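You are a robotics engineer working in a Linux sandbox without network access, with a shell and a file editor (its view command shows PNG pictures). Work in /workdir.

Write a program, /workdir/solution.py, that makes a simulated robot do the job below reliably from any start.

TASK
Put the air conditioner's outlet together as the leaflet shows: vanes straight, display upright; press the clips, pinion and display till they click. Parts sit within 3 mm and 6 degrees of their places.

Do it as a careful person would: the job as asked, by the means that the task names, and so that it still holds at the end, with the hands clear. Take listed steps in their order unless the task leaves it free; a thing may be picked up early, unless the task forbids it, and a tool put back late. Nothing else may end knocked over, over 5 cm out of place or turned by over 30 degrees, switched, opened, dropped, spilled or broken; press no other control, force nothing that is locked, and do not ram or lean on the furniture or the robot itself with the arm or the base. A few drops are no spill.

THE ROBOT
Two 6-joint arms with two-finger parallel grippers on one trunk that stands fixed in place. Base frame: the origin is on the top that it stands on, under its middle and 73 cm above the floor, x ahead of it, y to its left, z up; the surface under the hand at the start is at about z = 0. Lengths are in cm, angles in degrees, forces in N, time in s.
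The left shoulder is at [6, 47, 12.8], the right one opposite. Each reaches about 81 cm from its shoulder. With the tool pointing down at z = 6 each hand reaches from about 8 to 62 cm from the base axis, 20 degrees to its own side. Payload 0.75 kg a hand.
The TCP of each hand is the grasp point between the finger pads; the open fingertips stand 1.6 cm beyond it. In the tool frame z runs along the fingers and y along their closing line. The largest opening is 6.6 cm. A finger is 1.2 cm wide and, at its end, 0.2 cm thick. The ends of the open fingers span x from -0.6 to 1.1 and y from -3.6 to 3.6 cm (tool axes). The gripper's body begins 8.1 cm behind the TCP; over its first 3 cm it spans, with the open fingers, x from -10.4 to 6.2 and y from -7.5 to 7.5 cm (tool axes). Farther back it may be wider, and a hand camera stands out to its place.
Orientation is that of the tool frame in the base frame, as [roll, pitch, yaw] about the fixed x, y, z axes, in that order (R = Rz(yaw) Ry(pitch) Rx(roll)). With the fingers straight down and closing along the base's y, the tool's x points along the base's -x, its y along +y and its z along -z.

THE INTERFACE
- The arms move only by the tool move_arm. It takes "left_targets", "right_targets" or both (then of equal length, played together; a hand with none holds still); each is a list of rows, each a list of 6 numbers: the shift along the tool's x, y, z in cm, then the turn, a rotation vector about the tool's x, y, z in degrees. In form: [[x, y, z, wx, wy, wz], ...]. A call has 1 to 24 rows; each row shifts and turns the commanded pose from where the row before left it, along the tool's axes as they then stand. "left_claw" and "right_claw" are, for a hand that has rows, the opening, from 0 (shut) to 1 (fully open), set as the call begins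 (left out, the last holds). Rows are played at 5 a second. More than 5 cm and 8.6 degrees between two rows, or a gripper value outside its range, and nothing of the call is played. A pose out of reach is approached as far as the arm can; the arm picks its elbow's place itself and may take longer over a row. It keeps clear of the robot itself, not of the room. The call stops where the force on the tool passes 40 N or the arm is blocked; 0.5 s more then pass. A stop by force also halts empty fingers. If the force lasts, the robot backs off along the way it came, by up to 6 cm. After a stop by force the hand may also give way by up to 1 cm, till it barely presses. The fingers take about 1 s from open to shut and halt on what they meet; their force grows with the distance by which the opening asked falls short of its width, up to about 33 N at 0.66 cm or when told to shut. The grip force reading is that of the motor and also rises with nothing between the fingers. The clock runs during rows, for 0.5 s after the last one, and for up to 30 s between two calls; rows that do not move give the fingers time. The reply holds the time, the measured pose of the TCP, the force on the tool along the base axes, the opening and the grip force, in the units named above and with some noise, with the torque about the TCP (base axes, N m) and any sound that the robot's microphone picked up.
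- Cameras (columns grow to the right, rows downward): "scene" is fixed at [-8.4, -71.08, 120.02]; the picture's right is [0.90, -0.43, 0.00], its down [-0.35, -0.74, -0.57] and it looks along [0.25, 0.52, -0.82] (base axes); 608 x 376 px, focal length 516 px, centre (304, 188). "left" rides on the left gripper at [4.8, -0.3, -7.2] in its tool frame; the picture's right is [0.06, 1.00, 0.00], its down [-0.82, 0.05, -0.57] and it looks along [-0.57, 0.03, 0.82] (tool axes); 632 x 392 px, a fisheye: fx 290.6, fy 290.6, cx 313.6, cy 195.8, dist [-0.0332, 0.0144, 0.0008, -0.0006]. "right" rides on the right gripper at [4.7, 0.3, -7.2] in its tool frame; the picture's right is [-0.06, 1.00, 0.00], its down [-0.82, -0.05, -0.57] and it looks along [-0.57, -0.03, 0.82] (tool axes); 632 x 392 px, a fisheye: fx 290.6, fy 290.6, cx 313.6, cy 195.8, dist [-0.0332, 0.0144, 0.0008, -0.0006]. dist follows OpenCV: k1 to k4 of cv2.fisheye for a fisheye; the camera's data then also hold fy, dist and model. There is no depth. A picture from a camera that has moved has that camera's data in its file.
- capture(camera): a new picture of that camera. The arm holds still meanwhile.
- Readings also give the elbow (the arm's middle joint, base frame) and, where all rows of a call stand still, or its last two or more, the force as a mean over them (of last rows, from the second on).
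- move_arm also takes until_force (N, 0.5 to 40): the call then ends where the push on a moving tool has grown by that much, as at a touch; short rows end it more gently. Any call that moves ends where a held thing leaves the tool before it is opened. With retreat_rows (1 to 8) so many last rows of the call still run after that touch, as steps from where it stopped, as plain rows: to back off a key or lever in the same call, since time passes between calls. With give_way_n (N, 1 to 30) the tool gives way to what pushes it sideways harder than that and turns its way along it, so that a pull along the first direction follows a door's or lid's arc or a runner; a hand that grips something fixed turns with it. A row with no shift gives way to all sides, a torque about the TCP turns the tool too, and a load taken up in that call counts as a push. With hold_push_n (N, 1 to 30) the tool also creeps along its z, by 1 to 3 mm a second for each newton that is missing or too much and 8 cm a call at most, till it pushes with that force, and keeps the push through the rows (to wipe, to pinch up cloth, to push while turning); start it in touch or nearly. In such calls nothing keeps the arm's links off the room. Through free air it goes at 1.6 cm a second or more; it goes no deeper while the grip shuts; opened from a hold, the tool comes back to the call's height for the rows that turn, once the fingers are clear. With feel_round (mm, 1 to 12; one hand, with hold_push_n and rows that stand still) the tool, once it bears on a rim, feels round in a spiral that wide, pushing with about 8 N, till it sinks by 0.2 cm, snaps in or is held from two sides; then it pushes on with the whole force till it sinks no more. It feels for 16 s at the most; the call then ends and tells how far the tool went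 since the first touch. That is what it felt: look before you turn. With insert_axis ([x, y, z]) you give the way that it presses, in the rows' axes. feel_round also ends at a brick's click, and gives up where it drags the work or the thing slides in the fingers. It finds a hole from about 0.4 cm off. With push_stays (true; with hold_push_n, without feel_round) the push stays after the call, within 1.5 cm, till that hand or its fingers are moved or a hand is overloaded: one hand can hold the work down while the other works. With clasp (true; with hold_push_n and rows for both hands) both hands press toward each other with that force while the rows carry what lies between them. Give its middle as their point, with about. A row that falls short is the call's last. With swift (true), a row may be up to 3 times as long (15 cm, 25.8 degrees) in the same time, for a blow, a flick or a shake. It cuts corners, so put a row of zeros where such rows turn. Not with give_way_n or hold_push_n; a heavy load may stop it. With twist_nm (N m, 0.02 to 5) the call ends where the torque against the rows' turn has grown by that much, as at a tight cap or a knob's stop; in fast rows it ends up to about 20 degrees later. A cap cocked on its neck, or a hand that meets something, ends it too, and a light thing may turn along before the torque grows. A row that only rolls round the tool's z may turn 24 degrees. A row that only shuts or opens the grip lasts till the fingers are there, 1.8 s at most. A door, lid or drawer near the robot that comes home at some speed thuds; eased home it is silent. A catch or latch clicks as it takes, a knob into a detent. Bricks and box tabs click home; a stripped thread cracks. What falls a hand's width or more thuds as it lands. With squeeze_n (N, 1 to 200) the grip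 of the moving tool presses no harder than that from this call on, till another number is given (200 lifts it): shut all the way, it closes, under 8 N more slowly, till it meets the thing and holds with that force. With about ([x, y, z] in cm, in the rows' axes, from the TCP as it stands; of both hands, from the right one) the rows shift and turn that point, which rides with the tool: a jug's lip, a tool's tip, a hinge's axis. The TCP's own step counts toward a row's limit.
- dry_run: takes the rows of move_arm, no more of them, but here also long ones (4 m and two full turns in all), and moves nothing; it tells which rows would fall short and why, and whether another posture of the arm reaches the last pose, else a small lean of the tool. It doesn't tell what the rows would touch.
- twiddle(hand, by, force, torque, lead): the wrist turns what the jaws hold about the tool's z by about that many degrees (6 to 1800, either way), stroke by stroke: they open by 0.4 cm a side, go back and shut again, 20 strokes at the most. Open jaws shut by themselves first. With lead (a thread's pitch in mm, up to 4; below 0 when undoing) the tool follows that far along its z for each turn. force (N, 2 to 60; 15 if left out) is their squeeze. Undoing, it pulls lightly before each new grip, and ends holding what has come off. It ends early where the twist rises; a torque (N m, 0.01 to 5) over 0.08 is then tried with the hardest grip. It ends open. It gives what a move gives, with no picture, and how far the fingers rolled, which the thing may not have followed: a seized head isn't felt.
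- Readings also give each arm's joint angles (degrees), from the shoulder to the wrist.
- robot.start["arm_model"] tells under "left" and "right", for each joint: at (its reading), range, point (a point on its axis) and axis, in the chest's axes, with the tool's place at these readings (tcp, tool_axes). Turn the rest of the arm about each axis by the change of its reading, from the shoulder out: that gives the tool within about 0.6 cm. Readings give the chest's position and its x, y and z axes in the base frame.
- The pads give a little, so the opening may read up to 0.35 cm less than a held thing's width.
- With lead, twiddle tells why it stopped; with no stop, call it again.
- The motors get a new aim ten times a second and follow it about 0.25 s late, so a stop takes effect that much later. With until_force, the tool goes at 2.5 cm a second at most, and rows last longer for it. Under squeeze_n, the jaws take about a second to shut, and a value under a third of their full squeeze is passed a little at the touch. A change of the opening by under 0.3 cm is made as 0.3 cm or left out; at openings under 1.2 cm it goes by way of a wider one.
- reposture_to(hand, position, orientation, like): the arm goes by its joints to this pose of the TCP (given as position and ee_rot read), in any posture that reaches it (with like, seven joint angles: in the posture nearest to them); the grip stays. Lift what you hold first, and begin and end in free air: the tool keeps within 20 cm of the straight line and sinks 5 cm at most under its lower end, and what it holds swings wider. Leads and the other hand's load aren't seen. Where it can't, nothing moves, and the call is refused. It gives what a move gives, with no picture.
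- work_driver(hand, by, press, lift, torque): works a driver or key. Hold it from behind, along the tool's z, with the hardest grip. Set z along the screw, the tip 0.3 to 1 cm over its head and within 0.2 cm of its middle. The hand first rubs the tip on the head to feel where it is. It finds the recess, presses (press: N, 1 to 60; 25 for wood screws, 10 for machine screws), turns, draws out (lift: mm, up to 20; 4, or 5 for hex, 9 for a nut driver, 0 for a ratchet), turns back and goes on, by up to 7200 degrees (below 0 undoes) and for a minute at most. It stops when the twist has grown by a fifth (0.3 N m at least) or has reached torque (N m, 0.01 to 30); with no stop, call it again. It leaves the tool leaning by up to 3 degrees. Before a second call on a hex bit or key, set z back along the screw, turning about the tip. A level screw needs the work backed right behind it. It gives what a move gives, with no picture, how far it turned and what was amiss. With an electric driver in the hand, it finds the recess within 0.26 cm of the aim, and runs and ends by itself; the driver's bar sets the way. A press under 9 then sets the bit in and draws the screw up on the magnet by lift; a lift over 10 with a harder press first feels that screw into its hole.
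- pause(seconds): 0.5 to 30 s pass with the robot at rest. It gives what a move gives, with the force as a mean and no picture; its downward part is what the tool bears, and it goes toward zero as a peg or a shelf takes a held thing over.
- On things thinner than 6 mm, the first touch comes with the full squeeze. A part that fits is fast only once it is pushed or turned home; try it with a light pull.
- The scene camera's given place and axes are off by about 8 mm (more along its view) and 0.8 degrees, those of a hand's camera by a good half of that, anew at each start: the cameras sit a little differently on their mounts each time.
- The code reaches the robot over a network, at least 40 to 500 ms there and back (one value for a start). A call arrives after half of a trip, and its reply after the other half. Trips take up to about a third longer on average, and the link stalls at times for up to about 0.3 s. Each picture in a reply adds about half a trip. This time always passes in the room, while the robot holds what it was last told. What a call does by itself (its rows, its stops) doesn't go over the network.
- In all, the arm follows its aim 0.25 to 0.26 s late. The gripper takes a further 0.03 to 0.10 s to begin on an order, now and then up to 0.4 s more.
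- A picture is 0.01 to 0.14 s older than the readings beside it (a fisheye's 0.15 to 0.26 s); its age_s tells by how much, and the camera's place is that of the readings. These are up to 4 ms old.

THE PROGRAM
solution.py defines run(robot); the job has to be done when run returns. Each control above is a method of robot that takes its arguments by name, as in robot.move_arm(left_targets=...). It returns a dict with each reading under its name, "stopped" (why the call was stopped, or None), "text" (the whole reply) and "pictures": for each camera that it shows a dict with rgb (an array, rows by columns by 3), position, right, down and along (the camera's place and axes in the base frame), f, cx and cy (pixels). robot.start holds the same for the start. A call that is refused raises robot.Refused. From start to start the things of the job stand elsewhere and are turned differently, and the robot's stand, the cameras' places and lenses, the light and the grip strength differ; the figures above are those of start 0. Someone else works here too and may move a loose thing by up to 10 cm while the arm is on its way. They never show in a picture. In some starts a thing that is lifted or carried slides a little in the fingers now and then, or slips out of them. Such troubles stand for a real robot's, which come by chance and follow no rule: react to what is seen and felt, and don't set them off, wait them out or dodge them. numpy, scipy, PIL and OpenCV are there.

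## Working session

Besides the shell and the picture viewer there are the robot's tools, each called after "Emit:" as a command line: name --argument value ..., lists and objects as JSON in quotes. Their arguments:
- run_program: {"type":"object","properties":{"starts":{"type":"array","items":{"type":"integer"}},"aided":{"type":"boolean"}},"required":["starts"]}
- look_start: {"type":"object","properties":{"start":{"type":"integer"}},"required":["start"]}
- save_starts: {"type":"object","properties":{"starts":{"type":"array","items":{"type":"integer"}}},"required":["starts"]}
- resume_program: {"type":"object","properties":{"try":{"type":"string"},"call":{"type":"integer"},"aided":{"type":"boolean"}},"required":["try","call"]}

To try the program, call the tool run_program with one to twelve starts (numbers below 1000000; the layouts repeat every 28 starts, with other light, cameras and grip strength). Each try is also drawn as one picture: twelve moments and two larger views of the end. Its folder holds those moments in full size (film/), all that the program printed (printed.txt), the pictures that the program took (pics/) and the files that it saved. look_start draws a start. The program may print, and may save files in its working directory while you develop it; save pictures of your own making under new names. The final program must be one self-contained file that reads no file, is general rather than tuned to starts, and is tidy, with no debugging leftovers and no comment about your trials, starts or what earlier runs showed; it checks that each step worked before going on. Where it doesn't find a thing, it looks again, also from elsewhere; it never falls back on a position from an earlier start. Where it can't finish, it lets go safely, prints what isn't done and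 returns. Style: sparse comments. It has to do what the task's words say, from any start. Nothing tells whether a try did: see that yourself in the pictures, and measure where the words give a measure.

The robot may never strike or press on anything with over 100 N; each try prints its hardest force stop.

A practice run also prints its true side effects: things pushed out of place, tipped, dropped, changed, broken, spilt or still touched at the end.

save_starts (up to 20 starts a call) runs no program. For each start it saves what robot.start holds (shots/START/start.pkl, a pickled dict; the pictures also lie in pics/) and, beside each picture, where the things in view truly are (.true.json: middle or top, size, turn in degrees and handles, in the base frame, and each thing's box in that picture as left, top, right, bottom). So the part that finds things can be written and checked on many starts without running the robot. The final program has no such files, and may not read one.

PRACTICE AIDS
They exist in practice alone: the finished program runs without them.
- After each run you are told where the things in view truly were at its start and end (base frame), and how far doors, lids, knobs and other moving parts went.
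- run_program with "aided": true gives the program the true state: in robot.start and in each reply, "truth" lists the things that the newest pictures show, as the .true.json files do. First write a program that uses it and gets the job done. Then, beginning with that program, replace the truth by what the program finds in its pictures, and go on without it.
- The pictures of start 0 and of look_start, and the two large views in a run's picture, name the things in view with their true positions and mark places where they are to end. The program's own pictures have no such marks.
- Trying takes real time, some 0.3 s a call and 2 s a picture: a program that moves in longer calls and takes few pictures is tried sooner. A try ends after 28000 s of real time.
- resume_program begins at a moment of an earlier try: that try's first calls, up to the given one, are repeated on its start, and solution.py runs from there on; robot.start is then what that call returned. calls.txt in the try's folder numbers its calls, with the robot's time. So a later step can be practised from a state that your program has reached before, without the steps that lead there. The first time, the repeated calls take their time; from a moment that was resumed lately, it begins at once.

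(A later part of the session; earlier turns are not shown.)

```bash
cd /workdir && cat src/e_arm.py src/f_bench.py
```

```text
# ---------------------------------------------------------------- one arm

STILL = [0.0] * 6


class Trouble(Exception):
    """A step has failed. `blame` is what it costs to try it the same way again."""

    def __init__(self, text, blame=3):
        super().__init__(text)
        self.blame = blame


class Arm:
    """An arm with soft joints. `pose` is where the tool truly is, as far as the pictures have told."""

    OPEN = 6.6

    def __init__(self, robot, side):
        self.robot, self.side = robot, side
        model = robot.start['arm_model'][side]
        points = np.array(model['point'])
        self.sign = np.sign(model['axis'][0][2])
        self.shoulder = points[1] + robot.start['chest position']
        self.upper, self.fore = norm(points[3] - points[1]), norm(points[5] - points[3])
        self.hand = norm(model['tcp'] - points[5])
        self.crook = angle(points[3] - points[1], Z) * np.sign(
            np.cross(Z, points[3] - points[1]) @ model['axis'][1]) - model['at'][1]
        self.limits = np.delete(np.array(model['range'], float), 2, 0)
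        self.fixes, self.offsets, self.learnt = [], np.zeros(6), None
        self.held, self.grip, self.support, self.tints = None, None, None, []
        self.drags, self.clicks = [6.0], 0
        self.read(robot.start)
        self.aim = self.q + self.slack(self.q).mean(0)
        self.mount = inv(self.chain(self.q)[0]) @ camera_pose(robot.start['pictures'][side])

    # kinematics

    def chain(self, q):
        """The tool's pose for joint angles q, and a point and an axis for each joint."""
        s, c = self.sign, np.radians(self.crook)
        links = [(Z * s, (0, 0, 0)), (Y, (self.upper * np.sin(c), 0, self.upper * np.cos(c))), (Y, (0, 0, 0)),
                 (Z * s, (0, 0, self.fore)), (Y, (0, 0, 0)), (Z * s, (0, 0, self.hand))]
        turns = Rotation.from_rotvec([axis * a for (axis, _), a in zip(links, q)], degrees=True).as_matrix()
        R, p, joints = np.eye(3), self.shoulder, []
        for (axis, link), step in zip(links, turns):
            joints.append((p, R @ axis))
            R = R @ step
            p = p + R @ link
        T = move(p)
        T[:3, :3] = R
        return T, np.array(joints)

    def solve(self, T):
        """Joint angles for a pose, or for each of a stack of poses."""
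        x, y, z = (T[..., :3, 3] - self.hand * T[..., :3, 2] - self.shoulder).T
        r, bearing = np.hypot(x, y), heading((x, y))
        far = np.clip(np.hypot(r, z), 8, self.upper + self.fore - .01)
        lean = np.arctan2(r, z) - np.arccos(np.minimum((self.upper ** 2 + far ** 2 - self.fore ** 2) / (2 * self.upper * far), 1))
        fore = np.degrees(np.arctan2(r - self.upper * np.sin(lean), z - self.upper * np.cos(lean)))
        M = (Rotation.from_euler('ZY', np.transpose([bearing, fore]), degrees=True).inv().as_matrix() @ T[..., :3, :3]).T
        lift = np.degrees(lean) - self.crook
        return np.transpose([self.sign * bearing, lift, fore - lift, self.sign * heading(M[2]),
                             np.degrees(np.arccos(np.clip(M[2, 2], -1, 1))), self.sign * heading((-M[0, 2], M[1, 2]))])

    def jacobian(self, q, about):
        joints = self.chain(q)[1]
        return np.vstack([np.radians(np.cross(joints[:, 1], about - joints[:, 0])).T, joints[:, 1].T])

    # what the readings miss: joint offsets, sag, a base offset and a smooth remainder

    DEVIATION = np.array([2, 1.2, 1.2, 2.5, 2, 2.5] + [.6] * 4 + [1.2, 1.2, .1] + [.05] * 3 + [.3] * 3)
    REMAINDER = np.diag([.08] * 3 + [.2] * 3) ** 2

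    def features(self, q):
        T, joints = self.chain(q + self.offsets)
        J = self.jacobian(q + self.offsets, T[:3, 3])
        lever = np.cross(T[:3, 3] - 11 * T[:3, 2] - joints[1:5, 0], -Z)
        sag = (lever * joints[1:5, 1]).sum(1) / (50, 30, 9, 9)
        return T, np.hstack([J, J[:, 1:5] * sag, np.eye(6)[:, :3], np.kron(np.eye(2), T[:3, :3])]) * self.DEVIATION

    def likeness(self, q):
        return np.exp(-((np.array([fix[0] for fix in self.fixes]) - q) ** 2).sum(1) / (2 * 25 ** 2))

    def learn(self, pose, cov):
        """Takes in that the tool is now at `pose`."""
        noise = cov + np.diag([.012] * 3 + [.04] * 3) ** 2
        apart = [fix for fix in self.fixes if abs(fix[0] - self.q).max() > 2.5]
        self.fixes = apart[:6] + apart[6:][-34:] + [(self.q, pose, noise)]
        self.digest()

    def digest(self):
        for _ in range(2 if len(self.fixes) < 8 else 1):
            if self.learnt:
                self.offsets = self.learnt[3][:6]
            poses, A = zip(*(self.features(fix[0]) for fix in self.fixes))
            A = np.vstack(A)
            y = np.concatenate([gap(T, fix[1]) for T, fix in zip(poses, self.fixes)])
            y += A[:, :6] @ (self.offsets / self.DEVIATION[:6])
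            K = A @ A.T + np.kron([self.likeness(fix[0]) for fix in self.fixes], self.REMAINDER)
            K = np.linalg.inv(K + block_diag(*[fix[2] for fix in self.fixes]))
            self.learnt = A, K, K @ y, A.T @ K @ y * self.DEVIATION
        self.pose = self.predict(self.q)

    def predict(self, q, doubt=False):
        T, a = self.features(q)
        cov = a @ a.T + self.REMAINDER
        if self.learnt:
            A, K, weights, _ = self.learnt
            k = a @ A.T + np.kron(self.likeness(q), self.REMAINDER)
            T = nudge(k @ weights - a[:, :6] @ (self.offsets / self.DEVIATION[:6]), T[:3, 3]) @ T
            cov = cov - k @ K @ k.T
        return cov if doubt else T

    def joints_for(self, T):
        q = self.solve(T) - self.offsets
        for _ in range(2):
            q = self.solve(T @ inv(self.predict(q)) @ self.chain(q)[0])
        return q

    def in_range(self, q, margin=0):
        lo = np.maximum(self.limits[:, 0] + 5, (-180, -180, 30, -110, 18, -180))
        hi = np.minimum(self.limits[:, 1] - 5, (180, 180, 165, 110, 180, 180))
        return ((q > lo + margin) & (q < hi - margin)).all(-1)

    def strain(self, poses, opening):
        """How awkward it is to come down to each of these poses."""
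        q, above = (self.solve(move(rise * Z) @ poses) - self.offsets for rise in (0, 5))
        reach, leeway = norm(poses[:, :2, 3] - self.shoulder[:2], axis=1), self.leeway(poses, opening)
        cost = (q[:, 5] / 110) ** 2 + (q[:, 3] / 60) ** 2 + np.maximum(abs(q[:, 2] - 97) - 37, 0) / 6 + (reach / 58) ** 4
        cost += 5 * np.maximum(1.3 - leeway, 0) ** 2
        return np.where(self.in_range(q, 4) & self.in_range(above, 4) & (leeway > -1.2), cost, np.inf)

    def leeway(self, poses, opening):
        """About how far the hand is from the zone round its base that the robot does not let it enter."""
        gaps = []
        for (z, radius, moves), side in product(((0, 12.1, 1), (-6.5, 14.9, 1), (-14.6, 19, 0)), (-1, 1)):
            y = side * (.3 + moves * np.asarray(opening)[..., None] / 2)
            p = poses[..., :3, 3] + z * poses[..., :3, 2] + y * poses[..., :3, 1] - (*self.shoulder[:2], 4.1)
            gaps.append(norm(np.maximum(p, (-np.inf, -np.inf, 0)), axis=-1) - radius)
        return np.min(gaps, 0)

    def outward(self, T):
        return unit((T[:3, 3] - self.shoulder) * (1, 1, 0))

    def bearing(self, point):
        return heading(point[:2] - self.shoulder[:2])

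    # moving

    def read(self, reply):
        self.reply = reply
        heard = ' '.join(line for line in reply.get('text', '').splitlines() if line.startswith('heard'))
        self.clicks += 'snap' in heard or 'click' in heard
        T = move(reply[self.side + '_position'])
        T[:3, :3] = Rotation.from_euler('xyz', reply[self.side + '_ee_rot'], degrees=True).as_matrix()
        q = np.delete(np.array(reply[self.side + '_joint angles'], float), 2)
        F = self.chain(q)[0]
        scale = np.repeat([.01, .06], 3)
        J = self.jacobian(q, F[:3, 3]) / scale[:, None]
        self.q = q + np.linalg.solve(J.T @ J + np.eye(6) / .06 ** 2, J.T @ (gap(F, T) / scale))
        self.pose = self.predict(self.q)
        self.width = reply[self.side + '_gripper_width']
        self.force = np.array(reply.get(self.side + '_mean force', reply[self.side + '_ft_force']), float)
        self.moment = np.array(reply[self.side + '_moment'], float)

    def slack(self, q):
        """How far each joint's aim lies from it while its angle shrinks, and while it grows."""
        reach = self.upper * np.sin(np.radians(q[1] + self.crook)) + self.fore * np.sin(np.radians(q[1] + q[2]))
        return np.array([[-.08, -.038 * reach, -.66, -.08, -.1, -.05], [.08, -.007 * reach, 0, .08, .1, .05]])

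    def rows(self, poses, pace=1.0):
        rows = []
        for A, B in zip(poses, poses[1:]):
            D = inv(A) @ B
            n = int(max(norm(D[:3, 3]) / 4.9, norm(rotvec(D)) / 8.5) / pace) + 1
            for i in range(n):
                shift = turn(rotvec(D), -i / n)[:3, :3] @ D[:3, 3] / n
                rows.append([float(v) for v in (*shift, *rotvec(D) / n)])
        return rows

    def send(self, rows, aim, free=True, **options):
        """Plays rows that end at the joint aims `aim`. Returns why they stopped, if they did."""
        for i in range(0, len(rows), 24):
            self.read(self.robot.move_arm(**{self.side + '_targets': rows[i:i + 24]}, **options))
            if self.reply['stopped']:
                self.aim = self.q
                return self.reply['stopped']
        self.aim = self.q + np.clip(aim - self.q, *self.slack(self.q) + [[-.3], [.3]]) if free else aim

    def play(self, path, pace=1.0, **options):
        """Follows a list of joint angles, taking up each joint's slack."""
        aims, last = [self.aim], self.q
        lag = np.clip(self.aim - self.q, *self.slack(self.q))
        for q in path:
            lag = np.clip(lag + 8 * (q - last), *self.slack(q))
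            aims.append(q + lag)
            last = q
        return self.send(self.rows([self.chain(q)[0] for q in aims], pace) + [STILL], aims[-1], **options)

    def line(self, T, step=1.0, start=None):
        """Joint angles along the straight way to T."""
        start = self.pose if start is None else start
        v = gap(start, T)
        n = int(max(norm(v[:3]) / step, norm(v[3:]) / (3 * step))) + 1
        return [self.joints_for(nudge(v * (i + 1) / n, start[:3, 3]) @ start) for i in range(n)]

    def shift(self, v, about, free=False):
        """Moves the aim, wherever it is, by the six numbers v."""
        aim = self.aim + self.joints_for(nudge(np.array(v, float), about) @ self.pose) - self.joints_for(self.pose)
        return self.send(self.rows([self.chain(q)[0] for q in (self.aim, aim)]) + [STILL] * 2, aim, free)

    @property
    def empty(self):
        return self.width < .06

    @property
    def barred(self):
        return "robot's body" in self.reply['text']

    @property
    def burden(self):
        """The upward force on the tool that would account for the shoulder's torque."""
        origin, axis = self.chain(self.q)[1][1]
        lever = np.cross(axis, self.pose[:3, 3] - origin)
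        return (lever @ self.force + 100 * axis @ self.moment) / lever[2]

    @property
    def push(self):
        return self.burden - np.percentile(self.drags[-60:], 70)

    def steer(self, T, point=PAD, step=.2, gain=.7, push=None):
        """Goes up or down to T in short steps, which the joints follow closely, each correcting the course.

        With `push` it ends where it is held back by that force. Returns the height that is left.
        """
        def miss():
            return gap(self.pose, T, apply(self.pose, point))

        way = np.sign(miss()[2])
        for _ in range(int(abs(miss()[2]) / step) + 10):
            v, before = miss(), self.q
            if way * v[2] < .04 or self.push > (push or 15):
                break
            v = np.r_[gain * v[:2], way * min(step, way * v[2] + .05), gain * v[3:]]
            if self.shift(v, apply(self.pose, point), not push) or self.barred:
                break
            if not push and ((self.q - before)[1:3] > (.15, .05)).all():
                self.drags.append(self.burden)
        return -miss()[2]

    def relax(self):
        """Takes back the push on what the tool stands on."""
        for _ in range(4):
            if self.push > 1:
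                self.shift([0, 0, (self.push + 2) / 25, 0, 0, 0], self.pose[:3, 3])

    def press(self, force, floor, heard):
        """Pushes down ever harder, up to `force` and no lower than `floor`, till more than `heard` clicks are counted."""
        for _ in range(30):
            if self.clicks > heard or self.force[2] > force or self.pose[2, 3] < floor[2, 3]:
                break
            if self.shift([0, 0, -.12, 0, 0, 0], self.pose[:3, 3]):
                break
        self.relax()

    def feel_round(self):
        """Lets the robot seek the hole in what it holds, from where that bears on a rim."""
        self.send([STILL] * 3, self.aim, hold_push_n=8, feel_round=2, insert_axis=(-self.pose[2, :3]).tolist())

    def rise(self, height):
        self.relax()
        return self.play(self.line(move(height * Z) @ self.pose, .5))

    def set_fingers(self, opening, squeeze=200):
        rows = [STILL] * int(3 + abs(opening - self.width) / 1.2)
        claw = float(np.clip(opening / self.OPEN, 0, 1))
        self.send(rows, self.aim, False, squeeze_n=squeeze, **{self.side + '_claw': claw})

    def capture(self):
        self.read(self.robot.pause(seconds=.5))
        return View(self.robot.capture(camera=self.side)['pictures'][self.side], self.pose @ self.mount)


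# ---------------------------------------------------------------- the bench: moving about and looking

AWAY = move(120, 0, 0)


def facing(yaw, lean=0.0):
    """Fingers down, then tipped by `lean` toward the heading `yaw`; the camera rides on the near side."""
    return turn(Z, yaw) @ turn(Y, 180 - lean)


def hand(pose, opening):
    return [Body(fingers_shape(round(opening, 2)), pose), Body(PALM, pose)]


class Bench:
    def __init__(self, robot):
        self.robot = robot
        self.left, self.right = self.arms = Arm(robot, 'left'), Arm(robot, 'right')
        self.housing = None
        self.fixtures = [Body(POLE, np.eye(4))] + [Body(ARM_BASE, move(*arm.shoulder[:2], 0)) for arm in self.arms]
        self.leaflet, self.flap_rest, self.tray = Body(LEAFLET, move(42, 0, 0)), Body(FLAP_REST, AWAY), Body(TRAY, AWAY)
        self.fixtures += [self.flap_rest, self.tray]
        self.parts = [Part(VANES, AWAY @ peg) for peg in TRAY_PEGS]
        self.parts += map(Part, (BARS, BARS, FLAPS, CLIPS, CLIPS, MOTORS, PINIONS, DISPLAYS))
        self.mishaps = []

    def things(self, *but):
        but = [None, *but, *(arm.held for arm in self.arms)]
        return [b for b in (self.housing, *self.parts, *self.fixtures, self.leaflet) if b not in but and b.pose is not None]

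    def load(self, arm, pose=None):
        pose = arm.pose if pose is None else pose
        return [Body(arm.held.shape, pose @ arm.grip)] if arm.held else []

    def room(self, arm, pose, opening=None):
        """How far the hand at `pose`, and what it holds, stay from everything else."""
        ours = hand(pose, round(arm.width if opening is None else opening)) + self.load(arm, pose)
        return min(lowest(ours), clearance(ours, self.things(), 3.0))

    def reaches(self, arm, pose):
        q = arm.joints_for(pose)
        return arm.in_range(q) and norm(arm.predict(q)[:3, 3] - pose[:3, 3]) < .2

    def swing(self, arm, A, B):
        """Joint angles for a way round the arm's own base, from pose A to pose B."""
        def polar(T):
            q = arm.joints_for(T)
            wrist = arm.chain(q)[1][4, 0] - arm.shoulder
            return np.r_[q[0], norm(wrist[:2]), wrist[2], q[3:]], q

        (a, qa), (b, qb) = polar(A), polar(B)
        n = int(max(abs(qa - qb).max() / 7, norm(A[:3, 3] - B[:3, 3]) / 3)) + 2
        path = []
        for t in (1 - np.cos(np.linspace(0, np.pi, n + 1)[1:])) / 4 + np.linspace(0, .5, n + 1)[1:]:
            p = a + t * (b - a)
            q = arm.solve(move(arm.shoulder + (p[1], 0, p[2] - arm.hand)) @ facing(0))
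            path.append(np.r_[p[0], q[1:3], p[3:]])
        return path

    def routes(self, arm, goal):
        def raised(T, height):
            low = lowest(hand(T, round(arm.width)) + self.load(arm, T))
            return move(0, 0, max(height - low, 0)) @ T

        def drawn(T, reach):
            now = norm(T[:2, 3] - arm.shoulder[:2])
            return move(arm.outward(T) * (np.clip(now, 0 if reach > 90 else 23, reach) - now)) @ T

        yield self.swing(arm, arm.pose, goal)
        for reach, ahead in ((99, 0), (42, 0), (30, 0), (99, 6)):
            for height in (5.5, 9.5, 13):
                A, B = raised(arm.pose, height), raised(goal, height)
                stops = [A, *(move(ahead * X) @ drawn(T, reach) for T in (A, B)), B]
                legs = [self.swing(arm, a, b) for a, b in zip(stops, stops[1:]) if norm(a - b) > .01]
                yield arm.line(A, 2) + sum(legs, []) + arm.line(goal, 1.5, B)

    def route(self, arm, goal):
        """The first way to `goal` that keeps clear of things and of the robot."""
        ends = [(T[:3, 3], self.room(arm, T)) for T in (arm.pose, goal)]

        def clear(q, share):
            T = arm.predict(q)
            wanted = min([2.5] + [room - .15 + .4 * norm(T[:2, 3] - p[:2]) for p, room in ends])
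            return q[4] > 8 and self.room(arm, T) >= min(wanted, share * wanted)

        for share in (1, .5):
            for path in self.routes(arm, goal):
                if all(clear(q, share) for q in path) and self.allowed(arm, path):
                    return [a + t * (b - a) for a, b in zip([arm.q, *path], path) for t in np.arange(share, 1.1, share)]

    def follow(self, arm, path):
        if path is None:
            raise Trouble('the %s arm has no free way' % arm.side, 20)
        if arm.play(path):
            raise Trouble('the %s arm was stopped on its way' % arm.side)

    def travel(self, arm, goal):
        self.park(self.arms[arm is self.left])
        self.follow(arm, self.route(arm, goal))

    def check_descent(self, arm, goal):
        if not self.allowed(arm, arm.line(move(1.5 * Z) @ goal, 2) + [arm.joints_for(move(-.8 * Z) @ goal)]):
            raise Trouble('the %s arm would meet the robot' % arm.side, 20)

    def allowed(self, arm, path):
        poses = [arm.chain(q)[0] for q in [arm.q, *path[:-1][::-(1 + len(path) // 20)][::-1], path[-1]]]
        rows = [[float(v) for v in (*D[:3, 3], *rotvec(D))] for D in (inv(A) @ B for A, B in zip(poses, poses[1:]))]
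        return "robot's body" not in self.robot.dry_run(**{arm.side + '_targets': rows})['text']

    def rest(self, arm):
        return move(arm.shoulder + (24, 0, 5)) @ facing(0)

    def park(self, arm):
        if norm(arm.pose[:3, 3] - self.rest(arm)[:3, 3]) > 6:
            self.follow(arm, self.route(arm, self.rest(arm)))

    def overlook(self, arm, point, distance, yaw=None, lean=0):
        """Brings the hand to where its camera has `point` in plain view."""
        self.park(self.arms[arm is self.left])
        radial, attempts = arm.bearing(point), 0
        yaw = radial if yaw is None else yaw
        for extra, swerve in product((0, 10, 20, 30, 40), (0, 30, -30, 60, -60, 90, -90)):
            T = turn(apply(turn(Z, radial), Y), -extra) @ facing(yaw + swerve, lean)
            T = move(point - apply(T, arm.mount[:3, 3] + distance * unit((-.25, 0, 1)))) @ T
            if attempts < 8 and self.reaches(arm, T) and self.room(arm, T) > 1.5:
                attempts += 1
                path = self.route(arm, T)
                if path:
                    return self.follow(arm, path)
        raise Trouble('the %s camera cannot be brought over (%.0f, %.0f)' % (arm.side, *point[:2]))

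    def look(self, arm):
        """A picture from the hand. Where the housing shows in it, the arm learns where it truly is."""
        view = arm.capture()
        view.covers = hand(arm.pose, arm.width)[:1] + self.load(arm)
        if self.housing is None:
            return view
        others = [b for b in self.things() if b is not self.housing]
        if len(Outline(view, [self.housing], others)) > 150:
            cov = arm.predict(arm.q, doubt=True) + np.diag([.06] * 3 + [.2] * 3) ** 2
            unsure = np.trace(cov[:3, :3]) > .25 ** 2
            D, support, left = fit(view, [self.housing], arm.pose[:3, 3], cov, others, tries=4 * unsure)
            if support > (.62 if unsure else .52):
                arm.learn(inv(D) @ arm.pose, left)
                view.pose = arm.pose @ arm.mount
                view.covers = hand(arm.pose, arm.width)[:1] + self.load(arm)
                if len(arm.tints) < 6:
                    arm.tints.append(self.tint(view))
        return view

    def tint(self, view):
        """The camera's colour cast, from how it shows the housing."""
        points = apply(self.housing.pose, HOUSING.skin[0][HOUSING.skin[1][:, 2] > .9])
        pixels = view.project(points)
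        _, which, colour = cast(view.eye, unit(points - view.eye), self.things() + view.covers)
        shown = view.inside(pixels) & (which == 0)
        return np.median(tones(view.sample(pixels[shown])) - tones(colour[shown]), 0) * (1, 1, 0)

    # calibration

    def fit_mount(self, arm):
        """Finds the camera's true place on the hand from the outline of the fingers at several openings."""
        def explain(shots):
            mount, cov, supports = arm.mount, spread(np.eye(4), .45, .35), []
            for view, fingers in shots:
                view.pose = arm.pose @ mount
                D, support, left = fit(view, [Body(fingers, arm.pose)], view.eye, cov, tries=0 if supports else 4)
                mount, cov = inv(arm.pose) @ inv(D) @ view.pose, left + spread(np.eye(4), .01, .02)
                supports.append(support)
            return np.mean(supports), mount

        for least in (.87, .8, .7):
            shots = []
            for opening in (4, 2, .6, arm.OPEN):
                arm.set_fingers(opening)
                shots.append((arm.capture(), fingers_shape(round(arm.width, 2))))
            support, mount = max((explain(shots[i:] + shots[:i]) for i in range(4)), key=lambda r: r[0])
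            if support > least:
                arm.mount = mount
                return
            self.travel(arm, turn(Z, -20 * arm.sign, arm.shoulder) @ arm.pose)
        raise Trouble('the %s camera could not be calibrated' % arm.side)

    def spot_housing(self, view):
        """The likeliest pose of the housing: the patch of its size that is least like the table."""
        points = GRID + Z
        pixels = view.project(points)
        colour = view.sample(pixels)
        hidden = cast(view.eye, unit(points.reshape(-1, 3) - view.eye), view.covers)[1].reshape(GRID.shape[:2]) >= 0
        warmth = (colour[..., 0] - colour[..., 2]) / (colour[..., 0] + colour[..., 2] + 10)
        seen = view.inside(pixels) & ~hidden & (colour.mean(-1) > 45) & (abs(GRID - (25, 0, 0)) < (25, 40, 1)).all(-1)
        cold, warm = np.percentile(warmth[seen], (8, 70))
        return rectangle(np.clip((cold + warm - 2 * warmth) / (warm - cold), -1, 1) * seen, (6.42, 20.2), range(-20, 21, 2))

    def find_housing(self, arm):
        for y, yaw, distance in ((0, 20, 32), (6, 35, 30), (-3, 5, 34), (3, 50, 28)):
            self.overlook(arm, np.array([24, -arm.sign * y, 0]), distance, arm.sign * yaw)
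            view = arm.capture()
            view.covers = hand(arm.pose, arm.width)[:1]
            guess = self.spot_housing(view)
            D, support, left = fit(view, [Body(HOUSING, guess)], guess[:3, 3], spread(np.eye(4), [.8, .8, 1.2], [3, 3, 2]), tries=6)
            if support > .65:
                seen = D @ guess
                if self.housing is None:
                    self.housing = Body(HOUSING, flat(seen))
                arm.learn(self.housing.pose @ inv(seen) @ arm.pose, spread(np.eye(4), .15, .3))
                return
        raise Trouble('the housing was not found')

    def calibrate(self, arm):
        self.fit_mount(arm)
        self.find_housing(arm)
        stations = [(8, 26, 20, 0), (16, 22, 70, 0), (16, 20, -20, 0), (12, 24, 40, 30), (5, 18, 110, 0), (0, 18, 60, 25),
                    (18, 18, 20, -20), (10, 17, 0, 0)]
        for y, distance, yaw, lean in stations:
            with suppress(Trouble):
                self.overlook(arm, apply(self.housing.pose, (0, -arm.sign * y, 0)), distance, arm.sign * yaw, lean)
                self.look(arm)
        if len(arm.fixes) < 4:
            raise Trouble('the %s arm could not be calibrated' % arm.side)

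    def settle_frame(self):
        """Shifts all that is known so that the arms' bases stand where the robot says they do."""
        a, b = (arm.shoulder + arm.learnt[3][10:13] for arm in self.arms)
        told = (self.left.shoulder + self.right.shoulder) / 2
        W = move(*told[:2], 0) @ turn(Z, 90 - heading(a - b)) @ move(*-(a + b)[:2] / 2, 0)
        self.housing.pose = W @ self.housing.pose
        for arm in self.arms:
            arm.fixes = [(q, W @ pose, noise) for q, pose, noise in arm.fixes]
            arm.digest()
```

```bash
cd /workdir && cat src/g_scout.py src/h_plan.py
```

```text
# ---------------------------------------------------------------- knowing where things are

class Scout(Bench):
    def finder(self, arm, view, *but):
        return Finder(view, np.median(arm.tints, 0), self.housing, self.things(*but)[1:])

    def nearer(self, point):
        return min(self.arms, key=lambda arm: norm(point[:2] - arm.shoulder[:2]))

    def tour(self, origin, swerve=0):
        """Looks over the table, outward from `origin`; yields each arm and view."""
        x, y = GRID[..., 0], GRID[..., 1]
        unseen = (x > -2) & (y < 44)
        while True:
            clear = np.min([b.distance(GRID.reshape(-1, 3) + .1 * Z) for b in (*self.fixtures[:3], self.leaflet)], 0)
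            unseen &= clear.reshape(x.shape) > .5
            gain = cv2.blur(unseen.astype(np.float32), (45, 45)) * unseen
            if gain.max() < .06:
                return
            point = GRID.reshape(-1, 3)[(gain / (25 + norm(GRID - origin, axis=-1)) ** 2).argmax()]
            unseen &= norm(GRID - point, axis=-1) > 5
            arm = self.nearer(point)
            try:
                self.overlook(arm, point, 28, arm.bearing(point) + swerve, 5)
            except Trouble:
                continue
            view = self.look(arm)
            rays = GRID.reshape(-1, 3) - view.eye
            plain = (cast(view.eye, unit(rays), view.covers + self.fixtures[:3])[1] < 0) & (norm(rays, axis=1) < 38)
            plain = plain.reshape(x.shape) & view.inside(view.project(GRID), 6)
            unseen &= cv2.erode(plain.astype(np.uint8), np.ones((7, 7), np.uint8)) == 0
            yield arm, view

    def survey(self):
        """Finds the leaflet, the rests, the tray and every part."""
        def finders():
            return (self.finder(arm, view) for arm, view in views)

        views = list(self.tour(np.array([25, -70, 0])))
        flap, = (p for p in self.parts if p.kind is FLAPS)
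        self.leaflet.pose = AWAY
        self.assign(flap, [s for f in finders() for s in f.search(FLAP, FLAPS.usual, FLAPS.prop, most=2)])
        paper = overhead(finders(), (170, 162, 150), 0)
        paper = np.where(GRID[..., 0] > self.housing.middle[0] + 8, np.minimum(3 * paper + 1.5, 1), 0)
        if flap.pose is not None:
            paper[flap.distance(GRID.reshape(-1, 3) + flap.middle * Z).reshape(paper.shape) < 1] = -1
            self.flap_rest.pose = flat(flap.pose)
        self.leaflet.pose = rectangle(paper, (12, 20.7), range(-20, 21)) @ move(-12.2, 0, 0)
        wood = overhead(finders(), WOOD, .8)
        rest = max((s for f in finders() for s in f.search(BAR_REST, UPRIGHT, most=2)), default=None)
        if rest and rest.merit > .5:
            self.fixtures.append(Body(BAR_REST, rest.pose))
        self.find_tray(rectangle(wood, TRAY_HALF, range(-90, 90, 3)))
        sightings = {kind: [] for kind in (DISPLAYS, MOTORS, PINIONS, CLIPS, BARS)}
        for finder in finders():
            for kind, found in sightings.items():
                found += finder.search(kind.shape, kind.usual, kind.prop)
        for kind, part in product(sightings, self.parts):
            if part.kind is kind:
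                self.assign(part, sightings[kind])

    def stock(self):
        pegs = np.array([(self.tray.pose @ peg)[:3, 3] for peg in TRAY_PEGS])
        return [p for p in self.things() if p.shape is VANE and norm(pegs - p.pose[:3, 3], axis=1).min() < 1]

    def find_tray(self, guess):
        """Finds the tray, and with it the vanes that stand on it, near a guess at its middle."""
        stock, back, arm = self.stock(), inv(self.tray.pose), self.nearer(guess[:3, 3])
        shape = Shape(TRAY.solids + [s.moved(back @ p.pose) for p in stock for s in VANE.solids[:4]], .3)
        for swerve in (0, 50, -50):
            self.overlook(arm, guess[:3, 3], 30, arm.bearing(guess[:3, 3]) + swerve)
            finder = self.finder(arm, self.look(arm), self.tray, *stock)
            middle = rectangle(overhead([finder], WOOD, .8), TRAY_HALF, range(-90, 90, 3))
            best = max(finder.check(shape, T @ turn(Z, a) @ move(-TRAY.centre * X), shift=.5)
                       for a in (0, 90, 180, 270) for T in (guess, middle))
            if best.merit > .45:
                for body in (self.tray, *stock):
                    body.pose = best.pose @ back @ body.pose
                return
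            guess = middle
        raise Trouble('the tray of vanes was not found')

    def follow_tray(self, view):
        group = [self.tray, *self.stock()]
        cov = spread(np.eye(4), [.5, .5, .15], [.7, .7, 2.5])
        D, support, _ = fit(view, group, self.tray.middle, cov, self.things(*group), tries=2)
        if support > .6:
            for body in group:
                body.pose = D @ body.pose
        return support > .6

    def assign(self, part, sightings, least=.5):
        """Takes the best of the sightings for the part. Doubtful ones are looked at from close by."""
        tried = []
        for sighting in sorted(sightings, reverse=True):
            others = [p.middle for p in self.parts if p.kind is part.kind and p.pose is not None]
            if sighting.merit < .3 or len(tried) > 3:
                break
            if any(norm((sighting.middle - p)[:2]) < .4 * part.shape.radius + .6 for p in others + tried):
                continue
            part.pose = sighting.pose
            if sighting.merit > (.9 if part.kind.prop or part.fallen else .68) or self.inspect(part, least=least):
                return True
            tried.append(sighting.middle)
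            part.pose = None
        return False

    def inspect(self, part, swerve=0, least=.4):
        """Looks at a part from close by; says whether it is there."""
        arm = self.nearer(part.middle)
        yaw = arm.bearing(part.middle)
        if part.kind is FLAPS:
            yaw += wrap(heading(part.pose[:3, 0]) - yaw, 180)
        try:
            self.overlook(arm, part.middle, 16 + .6 * part.shape.radius, yaw + swerve)
        except Trouble:
            return False
        return self.track(arm, self.look(arm), part, .5, least)

    def track(self, arm, view, part, shift=.3, least=.4):
        """Finds the part again in a view, at or near where it was."""
        finder = self.finder(arm, view, part)
        prop = max(part.kind.prop, 5 * part.fallen)
        best = finder.check(part.shape, part.pose, prop, shift, part.handled)
        if best.merit < (.75 if part.fallen else .55):
            near = part.middle, 13 + part.shape.radius
            found = finder.hunt(part.kind, *near) if part.handled else finder.search(part.shape, part.kind.usual, prop, *near)
            if part.handled and best.merit < .45:
                found.append(finder.check(part.shape, part.pose, 15, .8, True))
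            best = max([best, *(s for s in found if s.merit > max(.5, best.merit + .08))])
        if best.merit > least:
            part.pose = best.pose
        return best.merit > least

    def seek(self, part):
        """Searches the table for a part that is not where it should be."""
        origin = self.housing.middle if part.lost_at is None else part.lost_at
        for swerve, least in ((0, .5), (70, .35)):
            for arm, view in self.tour(origin, swerve):
                finder = self.finder(arm, view)
                sightings = finder.search(part.shape, part.kind.usual, part.kind.prop)
                if self.assign(part, sightings + finder.hunt(part.kind), least):
                    part.faint = least < .4
                    return
        raise Trouble('a %s was not found' % part.kind.name)


# ---------------------------------------------------------------- planning the way from the table to the seat

class Relief:
    """The heights of some bodies over the table, each grown by a margin."""

    CELL, CORNER, SIZE = .2, np.array([-20, -75]), np.array([500, 750])

    def __init__(self, bodies, margin):
        self.heights = np.full(self.SIZE, margin, np.float32)
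        for body in bodies:
            for solid in body.shape.solids:
                corners = apply(body.pose, solid.corners)
                (i0, j0), (i1, j1) = self.cells(corners.min(0) - margin), self.cells(corners.max(0) + margin) + 1
                x, y = ((np.arange(a, b) + .5) * self.CELL + c for a, b, c in zip((i0, j0), (i1, j1), self.CORNER))
                n = solid.normals @ body.pose[:3, :3].T
                offsets = solid.offsets + n @ body.pose[:3, 3] + margin
                up = np.where(abs(n[:, 2]) < 1e-4, 1e-4, n[:, 2])
                z = (offsets - n[:, 0] * x[:, None, None] - n[:, 1] * y[:, None]) / up
                top, patch = z[..., up > 0].min(-1), self.heights[i0:i1, j0:j1]
                patch[:] = np.where(top > z[..., up < 0].max(-1), np.maximum(patch, top), patch)

    def cells(self, points):
        return np.clip(((points[..., :2] - self.CORNER) / self.CELL).astype(int), 0, self.SIZE - 1)

    def under(self, points):
        cells = self.cells(points)
        return self.heights[cells[..., 0], cells[..., 1]]

    def cleared(self, points):
        return (points[..., 2] > self.under(points)).all(-1)

    def bare_spot(self, near, pull):
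        """A roomy place on the table, drawn toward a point."""
        bare = (self.under(GRID) < 1.5) & (abs(GRID - (27, 0, 0)) < (23, 40, 1)).all(-1)
        room = np.minimum(cv2.distanceTransform(bare.astype(np.uint8), cv2.DIST_L2, 5) / 2, 6)
        return GRID.reshape(-1, 3)[(room - pull * norm(GRID - near, axis=-1)).argmax()]


FINGER_PROBES = Shape(fingers_shape(.02).solids, .45).points
PALM_PROBES = Shape(PALM.solids, 1.2).points
Place = namedtuple('Place', 'pose guided cost')
Step = namedtuple('Step', 'arm grasp width place end final')


class Planner(Scout):
    def seat_pose(self, seat):
        return self.housing.pose @ move(seat.at)

    def efforts(self, kind, pose, reliefs, spare, chosen=True):
        """What it costs each arm to hold a part at `pose` with each grasp, the fingers `spare` wider."""
        grasps, (tight, loose, wide) = kind.grasps, reliefs
        T = pose @ grasps.poses
        lean, askew = np.degrees(np.arccos(np.clip(-T[:, 2, 2], -1, 1))), np.degrees(np.arcsin(np.minimum(abs(T[:, 2, 1]), 1)))
        efforts, openings = np.full((2, len(T)), np.inf), np.minimum(grasps.widths + spare, Arm.OPEN)
        i = np.flatnonzero(np.isfinite(grasps.costs) & (lean < 68) & (askew < 28) & chosen)
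        if len(i):
            efforts[:, i] = [arm.strain(T[i], openings[i]) for arm in self.arms]
            efforts[:, i] += grasps.costs[i] + (lean[i] / 30) ** 2 + askew[i] / 10
            i = i[np.isfinite(efforts[:, i]).any(0)]
            turns, places = T[i, :3, :3].transpose(0, 2, 1), T[i, None, :3, 3]
            fingers = (FINGER_PROBES + openings[i, None, None] / 2 * np.sign(FINGER_PROBES) * Y) @ turns + places
            palm = PALM_PROBES @ turns + places
            free = tight.cleared(fingers) & wide.cleared(palm)
            efforts[:, i] += np.where(free, 2.0 * ~loose.cleared(fingers + .4 * Z) + 1.0 * ~wide.cleared(palm - .7 * Z), np.inf)
        for arm, failed, blame in self.mishaps:
            alike = (norm(T[:, :3, 3] - failed[:3, 3], axis=1) < 2.5) & ((T[:, :3, :3] * failed[:3, :3]).sum((1, 2)) > 2.9)
            efforts[self.arms.index(arm)] += blame * alike
        return efforts

    def places(self, part, relief):
        """Where the part can be put down on its way."""
        found = []
        if part.kind is VANES:
            pegs = [self.tray.pose @ peg for peg in TRAY_PEGS] + [self.seat_pose(seat) for seat in VANE_SEATS]
            others = [p.pose[:3, 3] for p in self.things(part) if p.shape is VANE]
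            found = [Place(T, True, 0) for T in pegs if all(norm(T[:3, 3] - p) > 2 for p in others)]
        if part.kind is FLAPS:
            found = [Place(self.flap_rest.pose @ move(0, 0, 1.45), False, 0)]
        spots = {tuple(relief.bare_spot((x, y, 0), pull))
                 for x, y, pull in ((12, 0, .6), (40, 0, .6), (13, -9, .4), (13, 9, .4), (30, -28, .3), (16, 24, .3))}
        stances, odds = part.shape.stances
        for stance, odd in zip(stances, odds):
            upright = stance[2, 2] > .95
            if upright or odd > .6 * odds.max() or stance[2, :3] @ part.pose[2, :3] > .95:
                for spot, yaw in product(spots, range(0, 360, 20)):
                    pose = move(spot) @ turn(Z, yaw) @ stance
                    if (relief.under(apply(pose, part.shape.points[::7])) < 1.5).all():
                        found.append(Place(pose, False, 8 * (part.kind is VANES and upright)))
        return found

    def plan(self, part, seat, aside=False):
        """The first step of the cheapest way to bring a part to its seat; with `aside`, one that leads elsewhere."""
        kind, grasps, others = part.kind, part.kind.grasps, self.things(part)
        reliefs = [Relief(others, margin) for margin in (.12, .5, 1.0)]
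        lean = np.degrees(np.arccos(np.clip(-grasps.poses[:, 2, 2], -1, 1)))
        places = [Place(self.seat_pose(seat) @ twin, True, 0) for twin in kind.twins]
        seats = len(places)
        puts = [self.efforts(kind, p.pose, reliefs, .5, grasps.fitting) + lean / 6 for p in places]
        first = self.efforts(kind, part.pose, reliefs, 1.0)
        for a, arm in enumerate(self.arms):
            if arm.held is part:
                unlike = (np.linalg.norm((arm.grip @ grasps.poses - np.eye(4)) * (3, 3, 3, 1), axis=(1, 2)))
                first[:] = np.inf
                first[a, np.where(np.isfinite(grasps.costs), unlike, np.inf).argmin()] = 0
        takes, slips = [], {}
        if aside or (first + np.min(puts, 0)).min() > 8:
            places += [p for p in self.places(part, reliefs[2]) if not p.guided or
                       min(norm(p.pose[:3, 3] - T[:3, 3]) for T in (part.pose, places[0].pose)) > 1.5]
        for n, place in list(enumerate(places))[seats:]:
            takes.append(self.efforts(kind, place.pose, reliefs, 1.0))
            tips = np.arange(-kind.slop // 5, kind.slop // 5 + 1)
            put = np.array([np.roll(takes[-1].reshape(-1, len(PITCHES)), -k, 1).reshape(2, -1) + .3 * k * k for k in tips])
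            slips[n] = tips[put.argmin(0)]
            puts.append(put.min(0) + place.cost + place.guided * np.where(grasps.fitting, lean / 6, 6))
        puts, left = np.array(puts), np.r_[np.zeros(seats), np.full(len(takes), np.inf)]
        for _ in range(4 if takes else 0):
            left[seats:] = 7 + (np.array(takes) + (puts + left[:, None, None]).min(0)).min((1, 2))
        left[:seats] += 1e3 * aside
        total = first + puts + left[:, None, None]
        n, a, g = np.unravel_index(total.argmin(), total.shape)
        if total[n, a, g] > 500:
            return None
        tipped = g if n < seats else g - g % len(PITCHES) + (g + slips[n][a, g]) % len(PITCHES)
        end = places[n].pose @ grasps.poses[tipped] @ inv(grasps.poses[g])
        return Step(self.arms[a], grasps.poses[g], grasps.widths[g], places[n], end, n < seats)
```

```bash
cd /workdir && cat src/i_hands.py src/j_job.py; cat slips.py; ls runs | tail -12
```

```text
# ---------------------------------------------------------------- picking up and putting down

class Handler(Planner):
    def hover(self, arm, T, part):
        """Brings the hand over T, to where the open fingers clear everything."""
        self.park(self.arms[arm is self.left])
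        for margin in (1.5, 3.5):
            for rise in np.arange(2, 9, .5):
                above = move(rise * Z) @ T
                above = move(max(margin - arm.leeway(above, arm.OPEN), 0) * arm.outward(T)) @ above
                if self.room(arm, above, arm.OPEN) > .9 and lowest(hand(above, arm.OPEN)) > part.middle[2] + 1.5:
                    break
            path = self.route(arm, above)
            if path:
                break
        self.follow(arm, path)

    def confirm(self, arm, part):
        """Looks for the part under the hand. Says whether it lies as was thought."""
        before, view = part.pose, self.look(arm)
        if part in self.stock() and not self.follow_tray(view) and not part.faint:
            part.faint = True
            self.find_tray(self.tray.pose @ move(TRAY.centre * X))
            return False
        if not self.track(arm, view, part, least=.25 if part.faint else .4):
            part.faint = self.inspect(part, 40) or self.inspect(part, -40)
            if not part.faint:
                part.lose(part.middle)
            return False
        part.pose = min((part.pose @ twin for twin in part.kind.twins), key=lambda T: norm(gap(before, T)[3:]))
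        moved = gap(before, part.pose, apply(before, part.shape.centre))
        return norm(moved[:3]) < .8 and norm(moved[3:5]) < 6 and (abs(moved[5]) < 8 or part.kind is PINIONS)

    def pick(self, part, step):
        """Takes hold of a part and lifts it. Returns False if it turned out to lie otherwise than was thought."""
        arm = step.arm
        self.hover(arm, part.pose @ step.grasp, part)
        if arm.width < arm.OPEN - .3:
            arm.set_fingers(arm.OPEN)
        if not self.confirm(arm, part):
            return False
        goal, others = part.pose @ step.grasp, self.things(part)
        openings = [min(step.width + spare, arm.OPEN) for spare in (1.8, 1.4, 1.0, .8)]
        roomy = [w for w in openings if clearance(hand(goal, w), others) > .35 and arm.leeway(goal, w) > 1]
        arm.set_fingers(max(roomy, default=openings[-1]))
        self.check_descent(arm, goal)
        top = apply(part.pose, part.shape.corners)[:, 2].max()
        clear = move(max(top + .4 - lowest(hand(goal, arm.width)[:1]), .8) * Z) @ goal
        arm.play(arm.line(move(.7 * Z) @ clear, .7))
        arm.steer(clear, step=.35)
        if arm.steer(goal, step=.3, push=4) > .3:
            blame = 20 if arm.barred else 1.5
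            arm.rise(3)
            raise Trouble('the fingers could not get round the ' + part.kind.name, blame)
        arm.relax()
        arm.set_fingers(0)
        part.seat, part.handled, part.faint = None, True, False
        if arm.empty or abs(arm.width + .1 - step.width) > .15 + .2 * step.width:
            arm.set_fingers(max(openings[-2], arm.width + .6))
            arm.rise(3)
            raise Trouble('the fingers missed the ' + part.kind.name, 1.5)
        arm.held, arm.grip, arm.support = part, inv(arm.pose) @ part.pose, None
        arm.grip = move(-apply(arm.grip @ step.grasp, PAD)[1] * Y) @ arm.grip
        lifted = move(2.4 * Z) @ arm.pose
        if part.pose[2, 3] > .5 and part.kind is VANES:
            arm.rise(.3)
            arm.steer(lifted, step=.4)
        else:
            arm.rise(2.4)
        return True

    def match_grip(self, arm):
        """Looks how the part sits in the fingers. Returns how far it had turned, and how well the picture shows it."""
        view, things = self.look(arm), self.things()
        view.covers = hand(arm.pose, arm.width)[:1]
        if arm.empty:
            raise Trouble('the %s has slipped out' % arm.held.kind.name, 0)

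        def match(cov, tries, own=0.0):
            D = fit(view, self.load(arm), apply(arm.pose, PAD), cov, things, tries, (6, 4, 2.5))[0]
            return D, Outline(view, self.load(arm, D @ arm.pose), things).support(things, own)

        if arm.support:
            D, support = match(spread(arm.pose, [.02, .015, .04], [.4, 1, .4]), 0)
        else:
            D, support = match(spread(arm.pose, [.12, .05, .1], [1.5, 3, 1.5]), 2)
        usual = arm.support or .75
        for limit, drop, tilt in ((.87, .3, 8), (.6, .7, 25)):
            if support < limit * usual:
                loose, better = match(spread(flat(arm.pose), [drop / 2, .08, drop], [3, tilt, 3]), 6, .4)
                if better > max(support + .15, .7 * usual):
                    D, support = loose, better
        arm.grip, arm.support = inv(arm.pose) @ D @ arm.pose @ arm.grip, arm.support or support
        return norm(rotvec(D)), support

    def feel_grip(self, arm):
        turned, support = self.match_grip(arm)
        if turned > 9 or support < .33:
            raise Trouble('the %s has slid in the fingers' % arm.held.kind.name, .5)

    def take_stock(self, arm):
        """After a mishap: finds out, over bare table, whether and how the part is still held."""
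        part = arm.held
        with suppress(Trouble):
            if not arm.empty:
                self.stand_by(arm)
                arm.support = None
                if self.match_grip(arm)[1] < .45:
                    return self.shed(arm)
        part.pose = arm.pose @ arm.grip
        if arm.empty:
            arm.held = None
            arm.set_fingers(arm.OPEN)
            part.lose(arm.pose[:3, 3])

    def let_go(self, arm):
        part = arm.held
        arm.relax()
        part.pose, arm.held = arm.pose @ arm.grip, None
        arm.set_fingers(min(arm.width + 1.1, arm.OPEN))
        top = apply(part.pose, part.shape.corners)[:, 2].max()
        arm.rise(max(top + 2 - lowest(hand(arm.pose, arm.width)[:1]), 2))
        arm.set_fingers(arm.OPEN)

    def stand_by(self, arm):
        relief = Relief(self.things(), 1.0)
        for near in (arm.pose[:3, 3], self.rest(arm)[:3, 3] * (1, .6, 0)):
            spot = relief.bare_spot(near, .2)
            with suppress(Trouble):
                return self.travel(arm, move(spot + 7.5 * Z) @ facing(arm.bearing(spot)))

    def shed(self, arm):
        """Lowers what is held till it bears on something, however it sits in the fingers."""
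        part = arm.held
        arm.steer(move((1.2 - arm.pose[2, 3]) * Z) @ arm.pose, step=.3, push=3)
        self.let_go(arm)
        part.lose(arm.pose[:3, 3])

    def set_down(self, step):
        arm, part = step.arm, step.arm.held
        self.travel(arm, move(2.5 * Z) @ step.end @ inv(arm.grip))
        self.check_descent(arm, step.end @ inv(arm.grip))
        self.feel_grip(arm)
        sunk = lowest([Body(part.shape, step.place.pose)]) - lowest([Body(part.shape, step.end)])
        goal = move(sunk * Z) @ step.end @ inv(arm.grip)
        arm.play(arm.line(move(1.2 * Z) @ goal, .5))
        arm.steer(move(.5 * Z) @ goal, step=.35)
        arm.steer(move(-.4 * Z) @ goal, push=2.5)
        self.let_go(arm)
        part.pose = step.place.pose

    def insert(self, step):
        """Lowers the held part onto what guides it. Where it bears on a rim, it is tried a little to the side."""
        arm, part, kind = step.arm, step.arm.held, step.arm.held.kind
        heard, aside = arm.clicks, 0

        def over(height):
            return move(aside + height * Z) @ step.end @ inv(arm.grip)

        def height():
            return -gap(arm.pose, over(0), apply(arm.pose, foot))[2]

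        self.travel(arm, over(kind.entry + 2.6))
        self.check_descent(arm, over(0))
        self.feel_grip(arm)
        arm.play(arm.line(over(kind.entry + 1.4), .5))
        part.offered = step.final
        for attempt in range(3 if kind in (FLAPS, PINIONS) else 6):
            foot, aside = arm.grip[:3, 3], apply(turn(Z, 137.5 * attempt), X) * .075 * attempt ** .5
            arm.steer(over(kind.entry + .8), foot, .3)
            self.feel_grip(arm)
            arm.steer(over(kind.entry + .15), foot, .15)
            arm.steer(over(kind.entry - .45), foot, .15, push=5)
            if kind is PINIONS and height() >= kind.entry - .17:
                arm.feel_round()
            if height() < kind.entry - .17:
                if kind is FLAPS:  # a push would slide it along its bearings
                    arm.steer(over(.07), foot, .15, push=4)
                else:
                    arm.steer(over(-.15), foot, .25, .3, push=4)
                if kind.clicks and step.final:
                    arm.press(30, over(-.35), heard)
                    part.clicked = arm.clicks > heard
                elif height() > .2:
                    arm.steer(over(-.15), foot, .15, .3, push=9)
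                if part.clicked if kind.clicks and step.final else height() < .25:
                    self.let_go(arm)
                    part.pose = step.end if part.clicked else part.pose
                    return
                if height() < .25:
                    arm.rise(kind.entry + 1.6 - height())
                    raise Trouble('the %s did not click' % kind.name, 2)
            arm.rise(kind.entry + 1.6 - height())
        raise Trouble('the %s would not go in' % kind.name, 10 if kind is FLAPS else 4)


# ---------------------------------------------------------------- the job

class Fitter(Handler):
    def error(self, part, seat):
        """The motion from a seat to where the part is."""
        ends = [self.seat_pose(seat) @ twin for twin in part.kind.twins]
        v = min((gap(end, part.pose, apply(end, part.shape.centre)) for end in ends), key=lambda v: norm(v[3:]))
        return v * (1, 1, 1, 1, 1, part.kind is not PINIONS)

    def in_place(self, part, seat):
        if part.pose is None:
            return False
        v = self.error(part, seat)
        return norm(v[:2]) < .22 and abs(v[2]) < .35 and norm(v[3:5]) < 4.5 and abs(v[5]) < 4

    def occupant(self, seat):
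        return next((p for p in self.parts if p.seat is seat), None)

    def choose(self, seat):
        free = [p for p in self.parts if p.kind is seat.kind and p.seat is None]
        place = self.seat_pose(seat)[:3, 3]
        return min(free, key=lambda p: 1e3 if p.pose is None else norm(p.middle - place) - 20 * p.middle[2] * (p.kind is BARS))

    def advance(self, part, seat, aside=False):
        """Takes the part one step toward its seat. Returns the step if it was carried out."""
        holder = next((arm for arm in self.arms if arm.held), None)
        if part.pose is None:
            self.seek(part)
        elif part.kind is FLAPS and not holder:
            if self.inspect(part) and not part.handled:
                self.flap_rest.pose = flat(part.pose)
        step = self.plan(part, seat, aside)
        if step is None:
            if holder:
                self.stand_by(holder)
                self.shed(holder)
            elif not self.inspect(part, 30):
                part.lose(part.middle)
            return None
        arm, stage = step.arm, part.pose
        try:
            if not arm.held:
                if not self.pick(part, step):
                    return None
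                self.feel_grip(arm)
            stage = step.end
            (self.insert if step.place.guided else self.set_down)(step)
            if not part.clicked:
                self.confirm(arm, part)
            return step
        except Trouble as trouble:
            print(trouble)
            self.mishaps.append((arm, stage @ step.grasp, trouble.blame))
            if arm.held:
                self.take_stock(arm)

    def mount(self, seat):
        part = self.choose(seat)
        for _ in range(20):
            step = self.advance(part, seat)
            if step and step.final:
                if part.clicked if part.kind.clicks else self.in_place(part, seat):
                    part.seat = seat
                    return
                self.mishaps.append((step.arm, step.end @ step.grasp, 1))
            if part.kind is BARS and part.offered and part.pose is not None:
                self.set_aside(part)
                self.secure([s for s in VANE_SEATS if s.at[1] * seat.at[1] > 0])
            part.offered = False
        raise Trouble('the %s could not be put in' % seat.name)

    def set_aside(self, part):
        seat = next(seat for seat in SEATS if seat.kind is part.kind)
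        if not any(self.advance(part, seat, True) for _ in range(8)):
            raise Trouble('a %s could not be moved out of the way' % part.kind.name)

    def review(self, seats):
        """Looks at mounted parts again. Those that are off lose their seats."""
        middle = np.mean([self.seat_pose(seat)[:3, 3] for seat in seats], 0)
        arm = self.nearer(middle)
        self.overlook(arm, middle, 21)
        view = self.look(arm)
        for part in filter(None, map(self.occupant, seats)):
            if not (part.clicked or self.track(arm, view, part, least=.3) and self.in_place(part, part.seat)):
                if not any(self.inspect(part, swerve, .3) and self.in_place(part, part.seat) for swerve in (30, -30)):
                    part.seat = None

    def secure(self, seats):
        """Mounts what is missing of these seats, till a last look finds all in place."""
        for _ in range(4):
            for seat in seats:
                if not self.occupant(seat):
                    self.mount(seat)
            self.review(seats)
            if all(map(self.occupant, seats)):
                return
        raise Trouble('some parts would not stay in place')

    def prepare(self):
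        for arm in self.arms:
            self.calibrate(arm)
        self.settle_frame()
        self.survey()
        for part in self.things():
            if part in self.parts and (abs(apply(inv(self.housing.pose), part.middle)[:2]) < (7, 21)).all():
                self.set_aside(part)

    def assemble(self):
        for group in (SEATS[:4], SEATS[7:3:-1], SEATS[8:9], SEATS[9:10], SEATS[10:11]):
            self.secure(group)
        for seat in SEATS[11:]:
            self.mount(seat)
        for group in (SEATS[8:9], SEATS[9:10]):
            self.secure(group)

    def withdraw(self):
        for arm in self.arms:
            if arm.held:
                self.stand_by(arm)
                self.shed(arm)
            with suppress(Trouble):
                self.park(arm)


def run(robot):
    fitter = Fitter(robot)
    try:
        fitter.prepare()
        fitter.assemble()
    except Exception as trouble:
        print('Stopped:', trouble)
    fitter.withdraw()
    missing = [seat.name for seat in SEATS if not fitter.occupant(seat)]
    print('Not done: ' + ', '.join(missing) if missing else 'The outlet is put together.')
# start is told apart by its readings; plan: (kind name, nth carry of that kind, fraction of the way)
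_seed=None
def _follow(self,arm,path,f=Bench.follow):
    global _seed
    if _seed is None:
        r=np.random.default_rng(int(abs(self.robot.start['left_position'][0]*1e4+self.robot.start['right_position'][1]*1e2)))
        kinds=['vane','link bar','flap','clip','motor','pinion','display']; n=dict(vane=8,clip=3); n['link bar']=2
        _seed={k:[int(r.integers(n.get(k,1))),r.uniform(.05,1)] for k in r.choice(kinds,3,replace=False,p=[.25,.15,.1,.14,.12,.12,.12])}
        log('SLIPS',_seed)
    if arm.held and path is not None and arm.held.kind.name in _seed and not arm.empty:
        s=_seed[arm.held.kind.name]; s[0]-=1
        if s[0]==-1:
            i=max(1,int(len(path)*s[1])); f(self,arm,path[:i]); print('DROP',arm.held.kind.name,(arm.pose@arm.grip)[:3,3].round(1),'t%.0f'%DBG['t'])
            arm.set_fingers(min(arm.width+1.5,6.6)); self.robot.pause(seconds=1); arm.set_fingers(0); path=path[i:] or path[-1:]
    return f(self,arm,path)
Bench.follow=_follow
029_start86
029_start87
030_start106
030_start107
030_start108
030_start109
030_start110
030_start111
030_start79
030_start82
030_start89
030_start90
```

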